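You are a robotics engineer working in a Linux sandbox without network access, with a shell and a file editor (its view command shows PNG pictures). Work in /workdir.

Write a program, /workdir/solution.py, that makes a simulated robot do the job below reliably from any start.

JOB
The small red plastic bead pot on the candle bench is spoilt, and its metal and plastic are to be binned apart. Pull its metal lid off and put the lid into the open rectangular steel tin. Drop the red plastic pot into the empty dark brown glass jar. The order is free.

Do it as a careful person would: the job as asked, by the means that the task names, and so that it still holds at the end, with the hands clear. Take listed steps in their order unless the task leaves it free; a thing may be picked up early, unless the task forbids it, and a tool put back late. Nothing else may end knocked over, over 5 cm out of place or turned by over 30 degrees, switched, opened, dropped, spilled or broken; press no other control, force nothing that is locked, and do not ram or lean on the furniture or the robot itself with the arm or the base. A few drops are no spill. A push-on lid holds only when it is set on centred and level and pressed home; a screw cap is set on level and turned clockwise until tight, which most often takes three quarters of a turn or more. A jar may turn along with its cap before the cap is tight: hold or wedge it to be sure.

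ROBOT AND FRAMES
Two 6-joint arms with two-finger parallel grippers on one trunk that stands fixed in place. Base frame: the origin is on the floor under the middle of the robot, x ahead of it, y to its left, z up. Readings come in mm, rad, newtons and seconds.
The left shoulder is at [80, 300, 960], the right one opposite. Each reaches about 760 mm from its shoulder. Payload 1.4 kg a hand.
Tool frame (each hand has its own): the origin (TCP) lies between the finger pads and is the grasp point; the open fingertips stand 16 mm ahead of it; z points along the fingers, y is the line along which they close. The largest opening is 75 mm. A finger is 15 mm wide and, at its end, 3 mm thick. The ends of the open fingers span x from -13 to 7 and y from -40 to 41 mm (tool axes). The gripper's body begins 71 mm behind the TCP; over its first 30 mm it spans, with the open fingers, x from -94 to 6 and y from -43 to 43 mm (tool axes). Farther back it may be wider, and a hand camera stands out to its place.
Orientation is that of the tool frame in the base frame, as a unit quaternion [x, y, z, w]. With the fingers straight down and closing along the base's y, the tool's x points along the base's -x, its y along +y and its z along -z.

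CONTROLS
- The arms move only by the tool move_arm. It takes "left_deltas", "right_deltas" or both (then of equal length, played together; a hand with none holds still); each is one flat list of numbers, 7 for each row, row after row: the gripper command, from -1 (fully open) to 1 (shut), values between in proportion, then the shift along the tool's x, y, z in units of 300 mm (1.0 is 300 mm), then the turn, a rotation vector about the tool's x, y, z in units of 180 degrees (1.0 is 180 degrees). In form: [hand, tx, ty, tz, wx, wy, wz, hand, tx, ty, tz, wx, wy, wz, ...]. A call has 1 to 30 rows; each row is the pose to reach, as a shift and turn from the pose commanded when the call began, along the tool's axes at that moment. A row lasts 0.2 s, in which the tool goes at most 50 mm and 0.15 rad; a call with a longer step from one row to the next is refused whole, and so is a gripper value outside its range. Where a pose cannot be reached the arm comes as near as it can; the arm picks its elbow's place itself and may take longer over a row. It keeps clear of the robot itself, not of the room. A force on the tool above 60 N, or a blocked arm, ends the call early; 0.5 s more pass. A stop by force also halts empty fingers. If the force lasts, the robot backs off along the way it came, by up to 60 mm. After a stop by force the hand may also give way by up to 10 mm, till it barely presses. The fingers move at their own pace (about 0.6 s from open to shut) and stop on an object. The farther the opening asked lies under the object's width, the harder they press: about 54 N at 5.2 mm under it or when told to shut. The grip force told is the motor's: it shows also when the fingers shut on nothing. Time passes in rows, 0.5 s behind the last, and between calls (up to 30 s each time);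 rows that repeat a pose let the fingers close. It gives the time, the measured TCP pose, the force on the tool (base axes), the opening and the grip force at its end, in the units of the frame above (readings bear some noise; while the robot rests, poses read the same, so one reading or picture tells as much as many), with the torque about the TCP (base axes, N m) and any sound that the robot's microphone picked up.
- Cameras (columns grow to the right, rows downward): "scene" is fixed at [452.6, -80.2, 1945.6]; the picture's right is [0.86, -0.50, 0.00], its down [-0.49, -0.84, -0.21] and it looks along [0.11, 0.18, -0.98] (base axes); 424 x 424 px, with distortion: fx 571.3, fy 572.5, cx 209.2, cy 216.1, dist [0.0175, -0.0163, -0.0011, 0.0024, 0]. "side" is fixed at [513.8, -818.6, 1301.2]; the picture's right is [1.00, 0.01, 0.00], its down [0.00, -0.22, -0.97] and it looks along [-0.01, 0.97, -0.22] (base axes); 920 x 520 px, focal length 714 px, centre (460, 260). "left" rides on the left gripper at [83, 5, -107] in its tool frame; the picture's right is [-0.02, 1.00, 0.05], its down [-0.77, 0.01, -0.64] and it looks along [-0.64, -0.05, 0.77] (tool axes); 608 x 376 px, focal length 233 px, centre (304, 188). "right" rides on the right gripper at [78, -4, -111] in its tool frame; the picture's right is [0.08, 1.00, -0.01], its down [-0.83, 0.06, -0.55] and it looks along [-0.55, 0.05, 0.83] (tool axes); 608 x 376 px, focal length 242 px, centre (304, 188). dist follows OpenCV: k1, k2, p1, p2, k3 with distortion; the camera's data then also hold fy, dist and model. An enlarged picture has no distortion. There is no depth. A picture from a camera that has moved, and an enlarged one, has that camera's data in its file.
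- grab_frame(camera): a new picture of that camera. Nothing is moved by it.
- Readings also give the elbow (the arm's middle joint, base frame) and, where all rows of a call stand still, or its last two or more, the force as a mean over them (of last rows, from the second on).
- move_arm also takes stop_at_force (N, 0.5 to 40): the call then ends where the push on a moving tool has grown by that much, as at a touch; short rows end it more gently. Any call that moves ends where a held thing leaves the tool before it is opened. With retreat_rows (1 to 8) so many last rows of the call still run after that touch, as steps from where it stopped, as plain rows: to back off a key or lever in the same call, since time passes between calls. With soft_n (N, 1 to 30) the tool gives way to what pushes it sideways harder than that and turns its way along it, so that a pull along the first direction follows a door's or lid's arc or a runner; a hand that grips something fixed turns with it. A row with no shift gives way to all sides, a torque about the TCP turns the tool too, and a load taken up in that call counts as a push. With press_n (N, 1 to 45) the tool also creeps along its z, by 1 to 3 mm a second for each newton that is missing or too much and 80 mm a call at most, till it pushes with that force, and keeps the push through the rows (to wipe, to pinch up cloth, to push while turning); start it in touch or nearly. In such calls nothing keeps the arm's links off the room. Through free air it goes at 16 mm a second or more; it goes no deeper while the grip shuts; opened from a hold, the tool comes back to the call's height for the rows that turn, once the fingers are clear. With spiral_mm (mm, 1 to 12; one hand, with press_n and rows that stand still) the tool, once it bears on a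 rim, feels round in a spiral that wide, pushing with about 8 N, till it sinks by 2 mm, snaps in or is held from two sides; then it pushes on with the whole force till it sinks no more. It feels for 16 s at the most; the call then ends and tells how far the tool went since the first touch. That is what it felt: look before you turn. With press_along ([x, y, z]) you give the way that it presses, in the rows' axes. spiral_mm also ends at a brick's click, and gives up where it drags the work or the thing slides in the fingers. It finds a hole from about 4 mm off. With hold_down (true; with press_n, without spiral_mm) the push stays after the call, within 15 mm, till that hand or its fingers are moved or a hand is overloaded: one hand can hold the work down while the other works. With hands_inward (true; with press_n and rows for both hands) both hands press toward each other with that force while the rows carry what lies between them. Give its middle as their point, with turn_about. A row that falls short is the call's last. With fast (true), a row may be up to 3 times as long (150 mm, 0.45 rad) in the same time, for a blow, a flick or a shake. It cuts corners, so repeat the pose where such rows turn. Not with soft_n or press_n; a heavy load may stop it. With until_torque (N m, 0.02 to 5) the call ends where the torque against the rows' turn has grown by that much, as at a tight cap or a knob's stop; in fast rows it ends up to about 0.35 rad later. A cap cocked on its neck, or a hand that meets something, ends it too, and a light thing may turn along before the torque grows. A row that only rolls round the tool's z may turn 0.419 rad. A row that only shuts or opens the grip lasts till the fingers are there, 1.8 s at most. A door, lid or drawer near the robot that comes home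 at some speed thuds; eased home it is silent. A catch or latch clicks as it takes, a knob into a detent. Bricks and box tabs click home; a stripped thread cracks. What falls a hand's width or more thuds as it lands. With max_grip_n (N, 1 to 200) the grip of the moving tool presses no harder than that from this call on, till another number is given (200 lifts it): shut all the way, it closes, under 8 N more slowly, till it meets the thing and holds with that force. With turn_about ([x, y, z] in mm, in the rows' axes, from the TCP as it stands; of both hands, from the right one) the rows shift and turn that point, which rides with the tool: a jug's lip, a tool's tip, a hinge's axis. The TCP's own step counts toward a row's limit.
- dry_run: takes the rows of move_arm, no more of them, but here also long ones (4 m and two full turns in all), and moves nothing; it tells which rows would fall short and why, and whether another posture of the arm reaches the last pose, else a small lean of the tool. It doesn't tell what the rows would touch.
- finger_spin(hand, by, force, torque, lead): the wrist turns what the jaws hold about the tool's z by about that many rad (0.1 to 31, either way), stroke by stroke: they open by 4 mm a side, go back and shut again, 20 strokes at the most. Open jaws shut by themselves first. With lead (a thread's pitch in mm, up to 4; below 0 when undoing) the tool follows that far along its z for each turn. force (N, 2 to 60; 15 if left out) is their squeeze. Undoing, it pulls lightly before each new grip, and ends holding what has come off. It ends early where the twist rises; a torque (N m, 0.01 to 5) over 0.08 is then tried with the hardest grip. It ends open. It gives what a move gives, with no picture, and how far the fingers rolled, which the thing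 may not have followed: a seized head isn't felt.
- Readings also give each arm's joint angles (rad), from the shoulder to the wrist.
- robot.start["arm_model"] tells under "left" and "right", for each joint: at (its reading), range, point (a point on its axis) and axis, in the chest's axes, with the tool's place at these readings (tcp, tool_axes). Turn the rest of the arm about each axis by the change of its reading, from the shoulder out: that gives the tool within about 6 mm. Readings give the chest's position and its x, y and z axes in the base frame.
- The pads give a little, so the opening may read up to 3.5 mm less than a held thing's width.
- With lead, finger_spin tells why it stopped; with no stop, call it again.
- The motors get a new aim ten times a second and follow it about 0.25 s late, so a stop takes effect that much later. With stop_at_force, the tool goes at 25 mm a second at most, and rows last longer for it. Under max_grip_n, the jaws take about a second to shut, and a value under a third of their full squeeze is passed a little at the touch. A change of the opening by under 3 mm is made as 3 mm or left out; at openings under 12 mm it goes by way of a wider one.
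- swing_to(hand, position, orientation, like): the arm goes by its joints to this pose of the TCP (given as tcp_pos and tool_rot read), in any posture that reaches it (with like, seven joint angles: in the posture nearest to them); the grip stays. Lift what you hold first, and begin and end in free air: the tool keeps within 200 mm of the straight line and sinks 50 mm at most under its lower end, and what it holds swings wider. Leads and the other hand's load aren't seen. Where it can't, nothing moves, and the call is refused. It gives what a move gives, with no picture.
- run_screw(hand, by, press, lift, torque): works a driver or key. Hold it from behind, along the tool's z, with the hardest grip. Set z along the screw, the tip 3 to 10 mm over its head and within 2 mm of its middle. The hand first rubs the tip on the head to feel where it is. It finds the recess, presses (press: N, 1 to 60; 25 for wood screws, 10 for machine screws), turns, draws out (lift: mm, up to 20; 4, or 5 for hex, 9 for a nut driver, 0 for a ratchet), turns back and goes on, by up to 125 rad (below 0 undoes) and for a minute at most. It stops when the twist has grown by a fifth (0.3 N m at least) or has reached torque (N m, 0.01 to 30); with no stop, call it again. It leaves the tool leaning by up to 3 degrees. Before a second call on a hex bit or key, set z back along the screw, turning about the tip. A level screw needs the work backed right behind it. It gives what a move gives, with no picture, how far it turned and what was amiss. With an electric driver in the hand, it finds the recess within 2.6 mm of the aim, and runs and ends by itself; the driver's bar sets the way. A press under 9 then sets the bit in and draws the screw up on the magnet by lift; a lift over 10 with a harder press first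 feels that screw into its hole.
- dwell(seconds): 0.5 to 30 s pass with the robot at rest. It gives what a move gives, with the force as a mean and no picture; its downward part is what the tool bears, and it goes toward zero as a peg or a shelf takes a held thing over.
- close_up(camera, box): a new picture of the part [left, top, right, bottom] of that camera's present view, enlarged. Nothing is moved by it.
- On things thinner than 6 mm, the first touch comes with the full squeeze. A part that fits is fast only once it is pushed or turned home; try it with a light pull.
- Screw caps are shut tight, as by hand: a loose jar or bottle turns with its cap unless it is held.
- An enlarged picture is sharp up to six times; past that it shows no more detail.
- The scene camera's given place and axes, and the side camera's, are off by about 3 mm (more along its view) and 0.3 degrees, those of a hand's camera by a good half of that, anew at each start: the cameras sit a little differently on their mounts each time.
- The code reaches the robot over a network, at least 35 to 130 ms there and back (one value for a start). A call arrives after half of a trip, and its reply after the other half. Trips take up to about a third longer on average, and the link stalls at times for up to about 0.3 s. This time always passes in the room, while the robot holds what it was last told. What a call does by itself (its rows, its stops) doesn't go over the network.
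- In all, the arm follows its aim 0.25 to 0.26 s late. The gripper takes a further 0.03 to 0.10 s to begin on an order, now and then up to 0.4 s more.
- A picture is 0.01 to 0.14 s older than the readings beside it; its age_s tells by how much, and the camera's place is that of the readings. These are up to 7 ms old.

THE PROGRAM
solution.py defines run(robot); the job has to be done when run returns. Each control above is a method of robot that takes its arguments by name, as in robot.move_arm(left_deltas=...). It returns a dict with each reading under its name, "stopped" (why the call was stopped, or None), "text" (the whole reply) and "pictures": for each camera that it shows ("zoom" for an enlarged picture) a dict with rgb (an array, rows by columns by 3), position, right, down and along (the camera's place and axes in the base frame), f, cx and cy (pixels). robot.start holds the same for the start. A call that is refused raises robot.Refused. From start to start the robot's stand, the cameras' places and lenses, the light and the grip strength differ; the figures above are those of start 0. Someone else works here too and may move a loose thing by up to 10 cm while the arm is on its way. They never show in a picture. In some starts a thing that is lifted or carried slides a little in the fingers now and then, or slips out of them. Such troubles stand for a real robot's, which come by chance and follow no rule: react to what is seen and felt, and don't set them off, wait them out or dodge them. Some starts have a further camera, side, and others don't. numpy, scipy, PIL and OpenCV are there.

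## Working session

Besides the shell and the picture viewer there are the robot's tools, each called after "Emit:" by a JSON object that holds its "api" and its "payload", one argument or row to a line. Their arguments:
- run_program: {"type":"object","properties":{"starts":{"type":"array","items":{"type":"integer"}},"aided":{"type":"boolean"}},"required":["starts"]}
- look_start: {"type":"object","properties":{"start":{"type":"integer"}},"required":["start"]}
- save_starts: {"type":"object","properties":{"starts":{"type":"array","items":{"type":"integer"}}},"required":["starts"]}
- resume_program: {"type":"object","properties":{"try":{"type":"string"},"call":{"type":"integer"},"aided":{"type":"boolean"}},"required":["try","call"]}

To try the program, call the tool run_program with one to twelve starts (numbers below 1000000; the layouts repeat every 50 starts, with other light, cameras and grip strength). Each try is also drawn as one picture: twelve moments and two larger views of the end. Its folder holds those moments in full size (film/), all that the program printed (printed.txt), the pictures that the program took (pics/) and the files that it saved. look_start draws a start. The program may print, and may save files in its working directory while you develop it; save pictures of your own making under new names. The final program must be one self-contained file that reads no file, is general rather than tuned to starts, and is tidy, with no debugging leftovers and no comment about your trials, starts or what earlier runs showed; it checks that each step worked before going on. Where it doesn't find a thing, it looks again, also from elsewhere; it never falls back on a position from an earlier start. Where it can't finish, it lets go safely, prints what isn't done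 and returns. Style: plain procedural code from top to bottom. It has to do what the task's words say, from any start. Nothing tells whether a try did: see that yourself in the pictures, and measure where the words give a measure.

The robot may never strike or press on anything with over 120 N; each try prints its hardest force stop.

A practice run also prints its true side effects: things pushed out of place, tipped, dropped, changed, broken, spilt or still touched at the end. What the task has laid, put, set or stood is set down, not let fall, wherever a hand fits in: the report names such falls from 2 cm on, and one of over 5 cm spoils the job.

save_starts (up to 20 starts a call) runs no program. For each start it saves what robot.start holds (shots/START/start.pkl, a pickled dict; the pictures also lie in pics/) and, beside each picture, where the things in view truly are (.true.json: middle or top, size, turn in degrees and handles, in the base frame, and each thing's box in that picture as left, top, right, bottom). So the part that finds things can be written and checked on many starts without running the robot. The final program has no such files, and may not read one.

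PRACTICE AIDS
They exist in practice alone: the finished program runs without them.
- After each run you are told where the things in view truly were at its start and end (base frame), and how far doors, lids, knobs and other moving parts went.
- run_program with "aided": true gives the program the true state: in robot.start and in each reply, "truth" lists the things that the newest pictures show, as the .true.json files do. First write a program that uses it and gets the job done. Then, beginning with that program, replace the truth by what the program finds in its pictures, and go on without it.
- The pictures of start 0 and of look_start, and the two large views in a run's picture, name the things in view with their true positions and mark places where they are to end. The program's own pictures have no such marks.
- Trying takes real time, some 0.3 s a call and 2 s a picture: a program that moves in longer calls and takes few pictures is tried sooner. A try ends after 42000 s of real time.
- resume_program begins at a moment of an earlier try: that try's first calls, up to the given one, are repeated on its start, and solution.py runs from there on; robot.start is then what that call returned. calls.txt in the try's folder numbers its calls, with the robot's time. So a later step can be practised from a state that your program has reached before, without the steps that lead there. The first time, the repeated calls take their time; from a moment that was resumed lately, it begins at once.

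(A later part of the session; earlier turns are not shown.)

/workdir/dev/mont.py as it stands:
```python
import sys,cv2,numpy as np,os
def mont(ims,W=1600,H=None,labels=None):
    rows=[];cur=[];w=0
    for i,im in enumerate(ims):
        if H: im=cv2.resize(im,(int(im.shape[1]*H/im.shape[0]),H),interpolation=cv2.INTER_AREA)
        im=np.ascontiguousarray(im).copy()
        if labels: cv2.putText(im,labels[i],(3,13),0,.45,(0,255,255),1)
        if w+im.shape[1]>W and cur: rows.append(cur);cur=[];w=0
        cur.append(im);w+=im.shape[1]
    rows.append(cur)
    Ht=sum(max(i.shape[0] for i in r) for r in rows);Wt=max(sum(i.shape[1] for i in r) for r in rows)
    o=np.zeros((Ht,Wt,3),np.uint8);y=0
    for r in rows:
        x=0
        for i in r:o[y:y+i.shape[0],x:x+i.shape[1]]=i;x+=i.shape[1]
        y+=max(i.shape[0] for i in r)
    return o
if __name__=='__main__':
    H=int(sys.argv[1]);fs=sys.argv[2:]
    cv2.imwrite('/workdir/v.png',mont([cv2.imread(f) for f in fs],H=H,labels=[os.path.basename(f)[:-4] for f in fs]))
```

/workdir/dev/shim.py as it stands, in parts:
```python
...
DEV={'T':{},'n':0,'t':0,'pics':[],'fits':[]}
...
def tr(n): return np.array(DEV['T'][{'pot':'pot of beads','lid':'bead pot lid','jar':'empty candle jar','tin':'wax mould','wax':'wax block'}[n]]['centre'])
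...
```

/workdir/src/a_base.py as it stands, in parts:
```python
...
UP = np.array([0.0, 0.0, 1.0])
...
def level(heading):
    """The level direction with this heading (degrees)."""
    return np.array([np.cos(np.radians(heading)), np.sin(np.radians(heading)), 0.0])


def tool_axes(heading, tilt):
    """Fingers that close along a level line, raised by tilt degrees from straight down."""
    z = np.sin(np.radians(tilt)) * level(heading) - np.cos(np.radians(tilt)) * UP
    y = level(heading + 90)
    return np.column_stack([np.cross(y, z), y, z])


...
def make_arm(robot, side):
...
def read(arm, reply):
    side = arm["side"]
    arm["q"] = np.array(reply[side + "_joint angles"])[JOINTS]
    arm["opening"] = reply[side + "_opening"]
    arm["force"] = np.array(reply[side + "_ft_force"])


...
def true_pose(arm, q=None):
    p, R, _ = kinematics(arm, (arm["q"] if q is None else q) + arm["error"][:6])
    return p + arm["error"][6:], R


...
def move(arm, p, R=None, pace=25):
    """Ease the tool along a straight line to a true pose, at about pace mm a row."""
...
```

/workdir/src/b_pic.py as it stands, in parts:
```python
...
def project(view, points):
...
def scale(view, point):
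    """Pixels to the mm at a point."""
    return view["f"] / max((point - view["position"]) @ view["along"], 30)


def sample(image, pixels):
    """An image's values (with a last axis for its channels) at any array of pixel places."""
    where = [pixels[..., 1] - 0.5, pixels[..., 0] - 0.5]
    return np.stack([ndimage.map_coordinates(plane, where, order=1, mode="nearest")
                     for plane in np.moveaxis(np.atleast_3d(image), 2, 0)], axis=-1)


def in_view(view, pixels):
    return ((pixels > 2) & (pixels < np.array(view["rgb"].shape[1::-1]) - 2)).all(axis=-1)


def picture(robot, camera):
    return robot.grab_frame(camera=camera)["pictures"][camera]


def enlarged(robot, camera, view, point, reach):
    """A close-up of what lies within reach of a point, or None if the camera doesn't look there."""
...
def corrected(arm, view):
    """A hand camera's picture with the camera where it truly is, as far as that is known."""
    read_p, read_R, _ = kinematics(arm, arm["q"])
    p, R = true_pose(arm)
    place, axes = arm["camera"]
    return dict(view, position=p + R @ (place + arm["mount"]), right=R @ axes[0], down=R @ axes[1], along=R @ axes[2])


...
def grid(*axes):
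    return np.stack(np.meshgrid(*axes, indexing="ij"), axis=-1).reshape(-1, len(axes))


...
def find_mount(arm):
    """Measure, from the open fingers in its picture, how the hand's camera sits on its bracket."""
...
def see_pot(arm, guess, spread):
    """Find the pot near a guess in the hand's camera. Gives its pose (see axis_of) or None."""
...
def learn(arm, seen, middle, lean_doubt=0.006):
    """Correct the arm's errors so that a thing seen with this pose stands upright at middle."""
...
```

View /workdir/v.png

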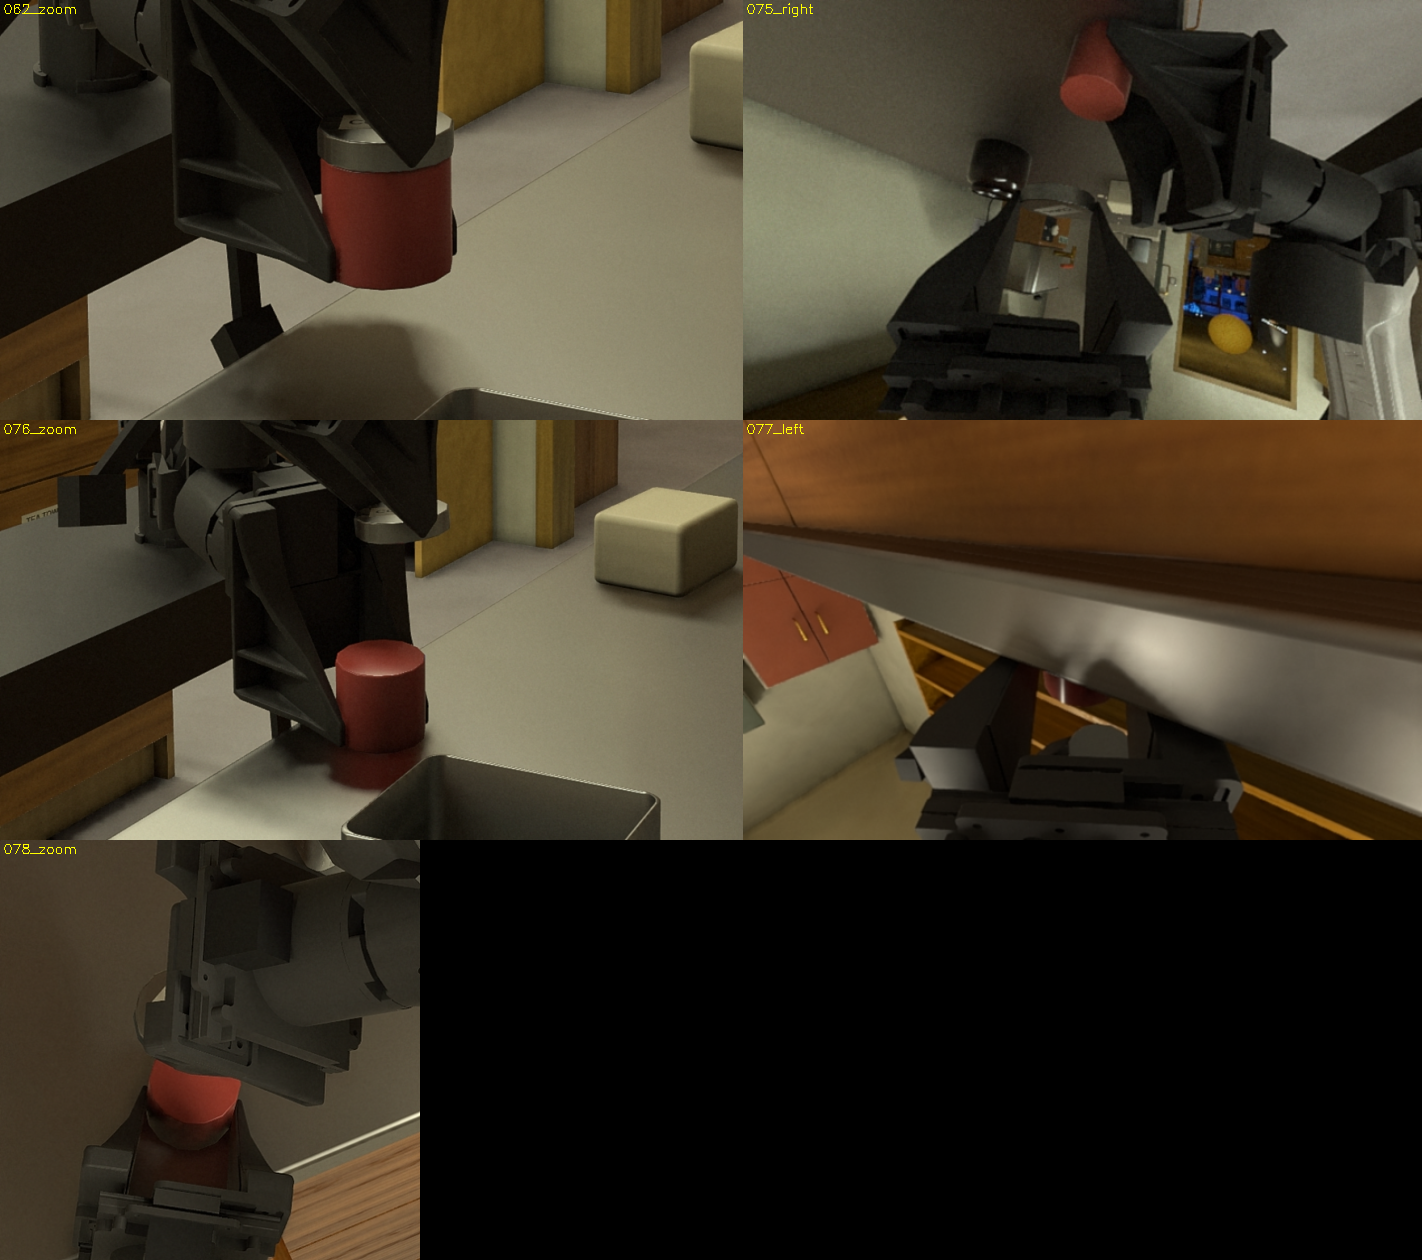

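```bash
cd /workdir && cat > dev/lib.py <<'E'
import pickle,json,glob,sys,os,time
sys.path.insert(0,'/workdir/dev')
from mont import mont
for f in sorted(glob.glob('/workdir/src/*.py')): exec(open(f).read())
np.set_printoptions(precision=1,suppress=True,linewidth=170)
NM={'pot':'pot of beads','lid':'bead pot lid','jar':'empty candle jar','tin':'wax mould','wax':'wax block','ring':'grimy ring','drawer':'wax blocks drawer'}
def load(s):
    S=pickle.load(open(f'/workdir/shots/{s}/start.pkl','rb'));T={}
    for f in glob.glob(f'/workdir/shots/{s}/pics/*.true.json'):
        t=json.load(open(f))
        if isinstance(t,dict): t=t['things']
        for x in t:T[x['name']]=x
    for k,v in NM.items():
        if v in T:T[k]=T[v]
    return S,T
def show(ims,**k): cv2.imwrite('/workdir/v.png',mont(ims,**k))
E
cat > dev/t1.py <<'E'
exec(open('dev/lib.py').read())
ims=[];cams=[]
for s in range(60):
    S,T=load(s);v=S['pictures']['scene'];zb=T['pot']['centre'][2]-20
    cams.append(np.r_[v['position'],v['f'],v['rgb'].shape[:2],np.array(T['drawer']['handles'][0])-[0,0,zb] if 'drawer' in T else [np.nan]*3])
    if s%5==3:
        g=grid(np.arange(950,330,-2.),np.arange(500,-560,-2.),[zb]).reshape(310,-1,3)
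        u=project(v,g);ims.append((sample(v['rgb'].astype(float),u)*in_view(v,u)[...,None]).astype(np.uint8)[...,::-1])
cams=np.array(cams);print(np.nanmin(cams,0),np.nanmax(cams,0));print({k:(v['centre'],v.get('size')) for k,v in T.items() if k not in NM and 'centre' in v});print(T['drawer']);print(v.keys())
show(ims,labels=[str(s) for s in range(3,60,5)])
E
python dev/t1.py
```

```text
[  76.3 -224.8 1858.2  432.   424.   424.   411.  -170.  -179. ] [ 714.8  301.3 2278.8  595.4  424.   424.   481.    -2.  -178. ]
{'pot of beads': ([555.0, -118.0, 911.0], [44.0, 44.0, 40.0]), 'empty candle jar': ([752.0, 19.0, 929.0], [88.0, 88.0, 77.0]), 'wax block': ([588.0, 180.0, 912.0], [81.0, 61.0, 42.0]), 'bead pot lid': ([555.0, -118.0, 936.0], [46.0, 46.0, 10.0]), 'grimy ring': ([593.0, -464.0, 893.0], [30.0, 30.0, 8.0]), 'wax mould': ([674.0, -280.0, 916.0], [100.0, 80.0, 50.0]), 'wax blocks drawer': ([677.0, -101.0, 675.0], None), 'wicks drawer': ([717.0, 434.0, 675.0], None), 'ultrasonic cleaner start key': ([776.0, -518.0, 923.0], None), 'wax melter tap': ([788.0, 395.0, 1074.0], None)}
{'name': 'wax blocks drawer', 'centre': [677.0, -101.0, 675.0], 'handles': [[472.0, -86.0, 712.0]], 'moves': 'slides', 'axis': [-1.0, 0.08, 0.0], 'now': 0.0, 'shut_open': [0.0, 400.0], 'box': [0, 152, 259, 273]}
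dict_keys(['position', 'right', 'down', 'along', 'f', 'cx', 'cy', 'fy', 'dist', 'model', 'age_s', 'rgb'])
```

View /workdir/v.png

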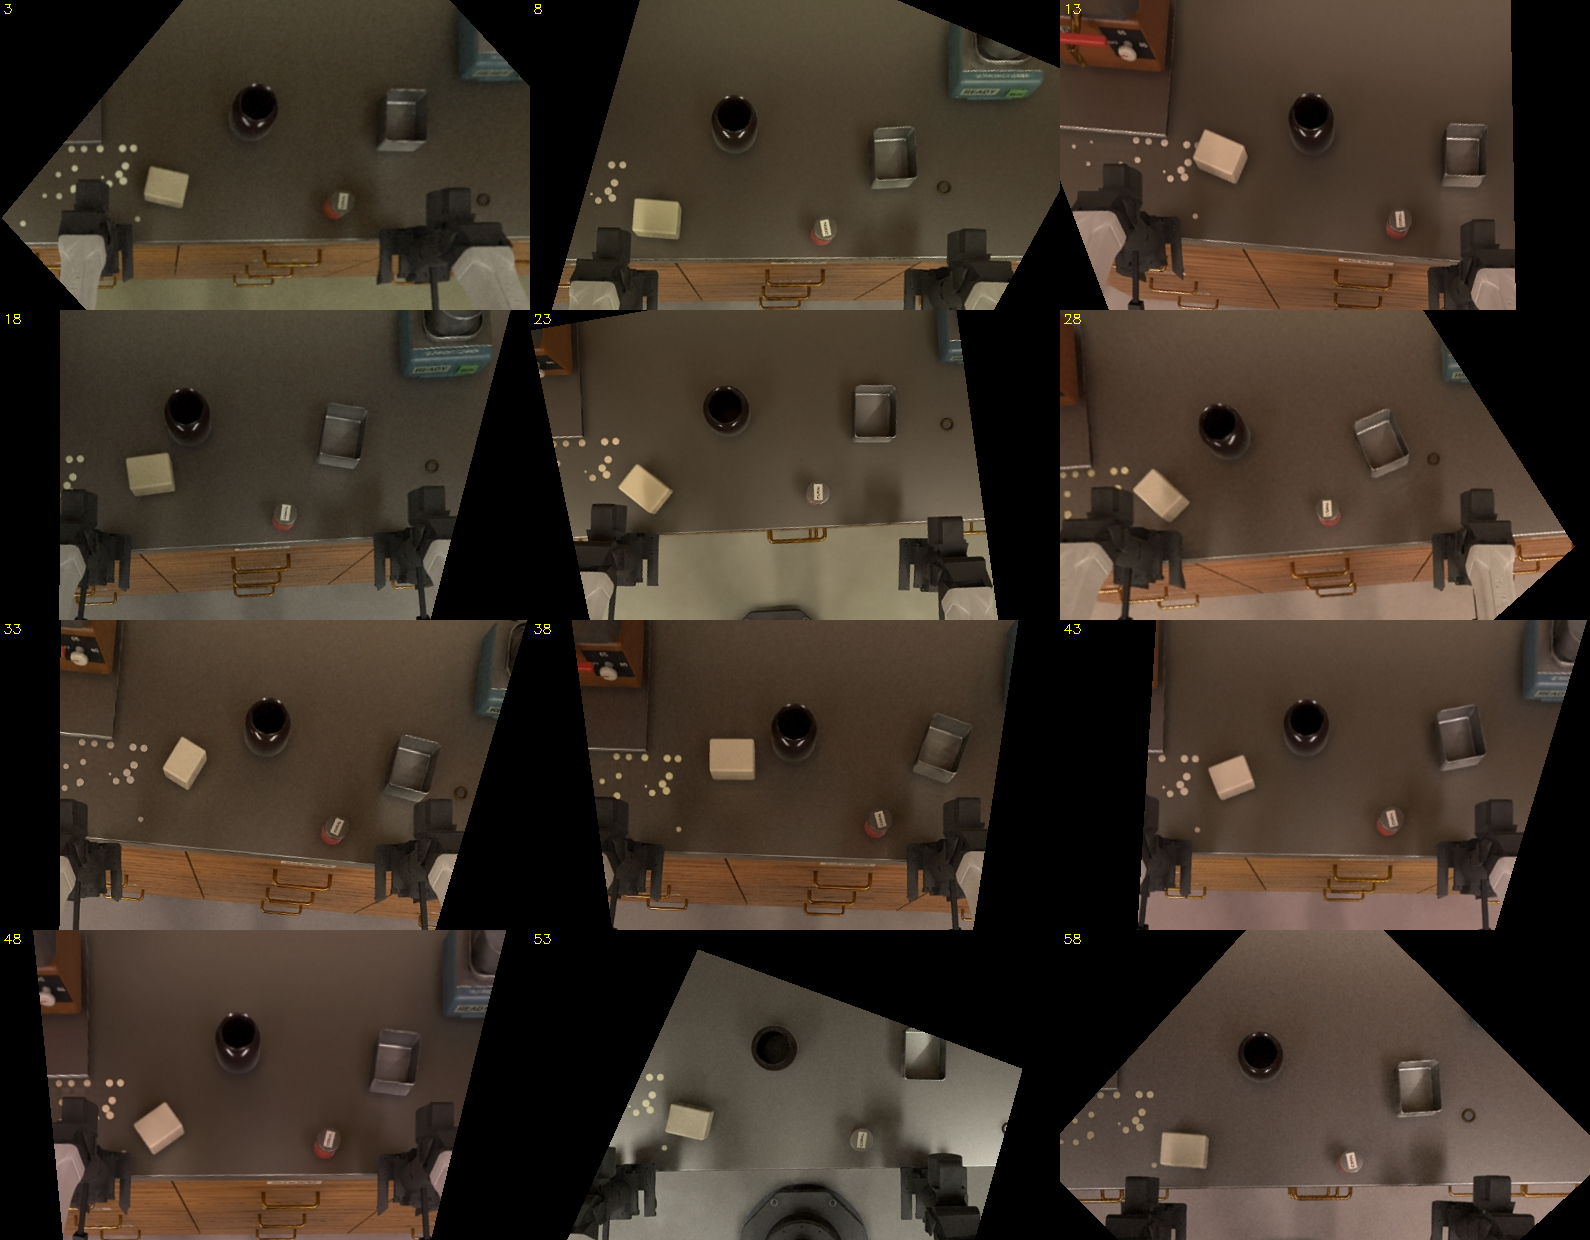

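```bash
cd /workdir && cat > dev/t2.py <<'E'
exec(open('dev/lib.py').read())
for s in range(60):
    S,T=load(s);v=S['pictures']['scene']
    d=v['position']-T['pot']['centre'];sl=np.hypot(*d[:2])/d[2]
    u=project(v,np.array(T['tin']['centre'])+[0,0,25]);m=min(u.min(),424-u.max())/scale(v,np.array(T['tin']['centre']))
    if sl<0.1 or sl>0.38 or m<70: print(s,v['position'],'slope %.2f'%sl,'tin margin %.0f'%m)
class R: start=S
for sd in('left','right'):
    a=make_arm(R,sd);print(a['limits'].round(2).tolist(),a['point'])
print(T['tin'])
E
python dev/t2.py
cat > dev/e6.py <<'E'
TRACE=['move','grip','learn','see_pot','find_mount']
def head(arm,P): d=P-arm['point'][0];return np.degrees(np.arctan2(d[1],d[0]))
def run(robot):
    L,Rr=make_arm(robot,'left'),make_arm(robot,'right')
    P,Jr,Tn=tr('pot'),tr('jar'),tr('tin');zb=P[2]-20;D={}
    sc=robot.start['pictures']['scene']
    for a in(L,Rr):
        find_mount(a);move(a,true_pose(a)[0]+[-10,0,105])
    for n,c,r in(('pot',P+15*UP,45),('jar',Jr,75),('tin',Tn,85)): D['s'+n]=enlarged(robot,'scene',sc,c,r)
    def shot(n,a,c,r):
        v=corrected(a,picture(robot,a['side']));z=enlarged(robot,a['side'],v,c,r) if r else None
        D[n]=(v,z and corrected(a,z),{k:np.copy(x) if isinstance(x,np.ndarray) else x for k,x in a.items() if k!='robot'})
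    move(Rr,P-140*level(35)+80*UP,tool_axes(35,40));shot('rpot',Rr,P,0);D['scene1']=picture(robot,'scene')
    x=see_pot(Rr,P,50)
    if x is not None: learn(Rr,x,P)
    h=head(Rr,Tn)
    for i,(d,u) in enumerate(((150,70),(10,75))):
        move(Rr,Tn-d*level(h)+u*UP,tool_axes(h,45+8*i));shot('rtin%d'%i,Rr,Tn,80);D['scene%d'%(i+2)]=picture(robot,'scene')
    move(Rr,np.array([380,-330,1010.]),tool_axes(0,40))
    move(L,P-120*level(-30)+115*UP,tool_axes(-30,62));x=see_pot(L,P,50)
    if x is not None: learn(L,x,P)
    h=head(L,Jr);move(L,true_pose(L)[0]+30*UP)
    for i,(d,u,t) in enumerate(((140,100,62),(60,105,72))):
        move(L,Jr-d*level(h)+u*UP,tool_axes(h,t));shot('ljar%d'%i,L,Jr,75)
    D['T']=DEV['T'];_pk.dump(D,open('D.pkl','wb'))
E
cat src/a_base.py src/b_pic.py dev/e6.py dev/shim.py > solution.py
```

```text
3 [ 292.8  171.6 1883.3] slope 0.43 tin margin 182
10 [ 227.5 -172.7 1869.4] slope 0.31 tin margin 29
11 [ 541.  261. 1909.] slope 0.40 tin margin 255
12 [ 522.3  261.9 1903.3] slope 0.49 tin margin 269
13 [ 150.   -52.  1881.1] slope 0.38 tin margin 88
15 [ 254.8  201.6 1878.2] slope 0.46 tin margin 187
16 [ 561.4  301.3 1899.7] slope 0.45 tin margin 207
17 [ 220.6   68.3 1884.7] slope 0.41 tin margin 265
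19 [ 502.1 -150.4 1935. ] slope 0.08 tin margin 107
21 [ 583.9 -173.8 1944.5] slope 0.07 tin margin -5
26 [ 214.2   75.6 1874.8] slope 0.44 tin margin 255
29 [  76.3  147.1 2192.9] slope 0.41 tin margin 322
31 [ 280.3  162.8 1875.9] slope 0.41 tin margin 209
44 [ 268.   160.9 1881.1] slope 0.41 tin margin 234
46 [ 230.6  108.5 1871.1] slope 0.42 tin margin 253
47 [ 628.3 -222.2 1916.8] slope 0.14 tin margin 33
48 [ 188.4   17.1 1866.3] slope 0.39 tin margin 154
51 [ 231.  -145.8 1867.5] slope 0.30 tin margin 58
53 [ 674.  -100.6 1916. ] slope 0.15 tin margin 43
55 [ 325.7 -132.5 1906.2] slope 0.24 tin margin 47
57 [ 666.  -215.2 1871. ] slope 0.20 tin margin -14
59 [ 307.5  218.7 1876.7] slope 0.43 tin margin 302
[[-2.54, 2.98], [-1.5, 2.02], [0.4, 3.01], [-1.5, 1.5], [0.07, 3.07], [-2.02, 2.02]] [[  59.9  299.8  918.9]
 [  79.9  299.7  959.8]
 [ 198.7  299.1 1195.6]
 [ 440.9  297.9 1125.3]
 [ 480.5  297.7 1051.4]
 [ 441.   297.7 1016. ]]
[[-2.54, 2.98], [-1.5, 2.02], [0.4, 3.01], [-1.5, 1.5], [0.07, 3.07], [-2.02, 2.02]] [[  59.9 -300.2  918.9]
 [  79.9 -300.3  959.8]
 [ 198.7 -300.9 1195.5]
 [ 440.7 -302.1 1124.4]
 [ 479.3 -302.4 1050. ]
 [ 439.4 -301.9 1015.2]]
{'name': 'wax mould', 'centre': [674.0, -280.0, 916.0], 'size': [100.0, 80.0, 50.0], 'yaw': 15.0, 'tilt': 0, 'foot_top_z': [891.0, 941.0]}
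```

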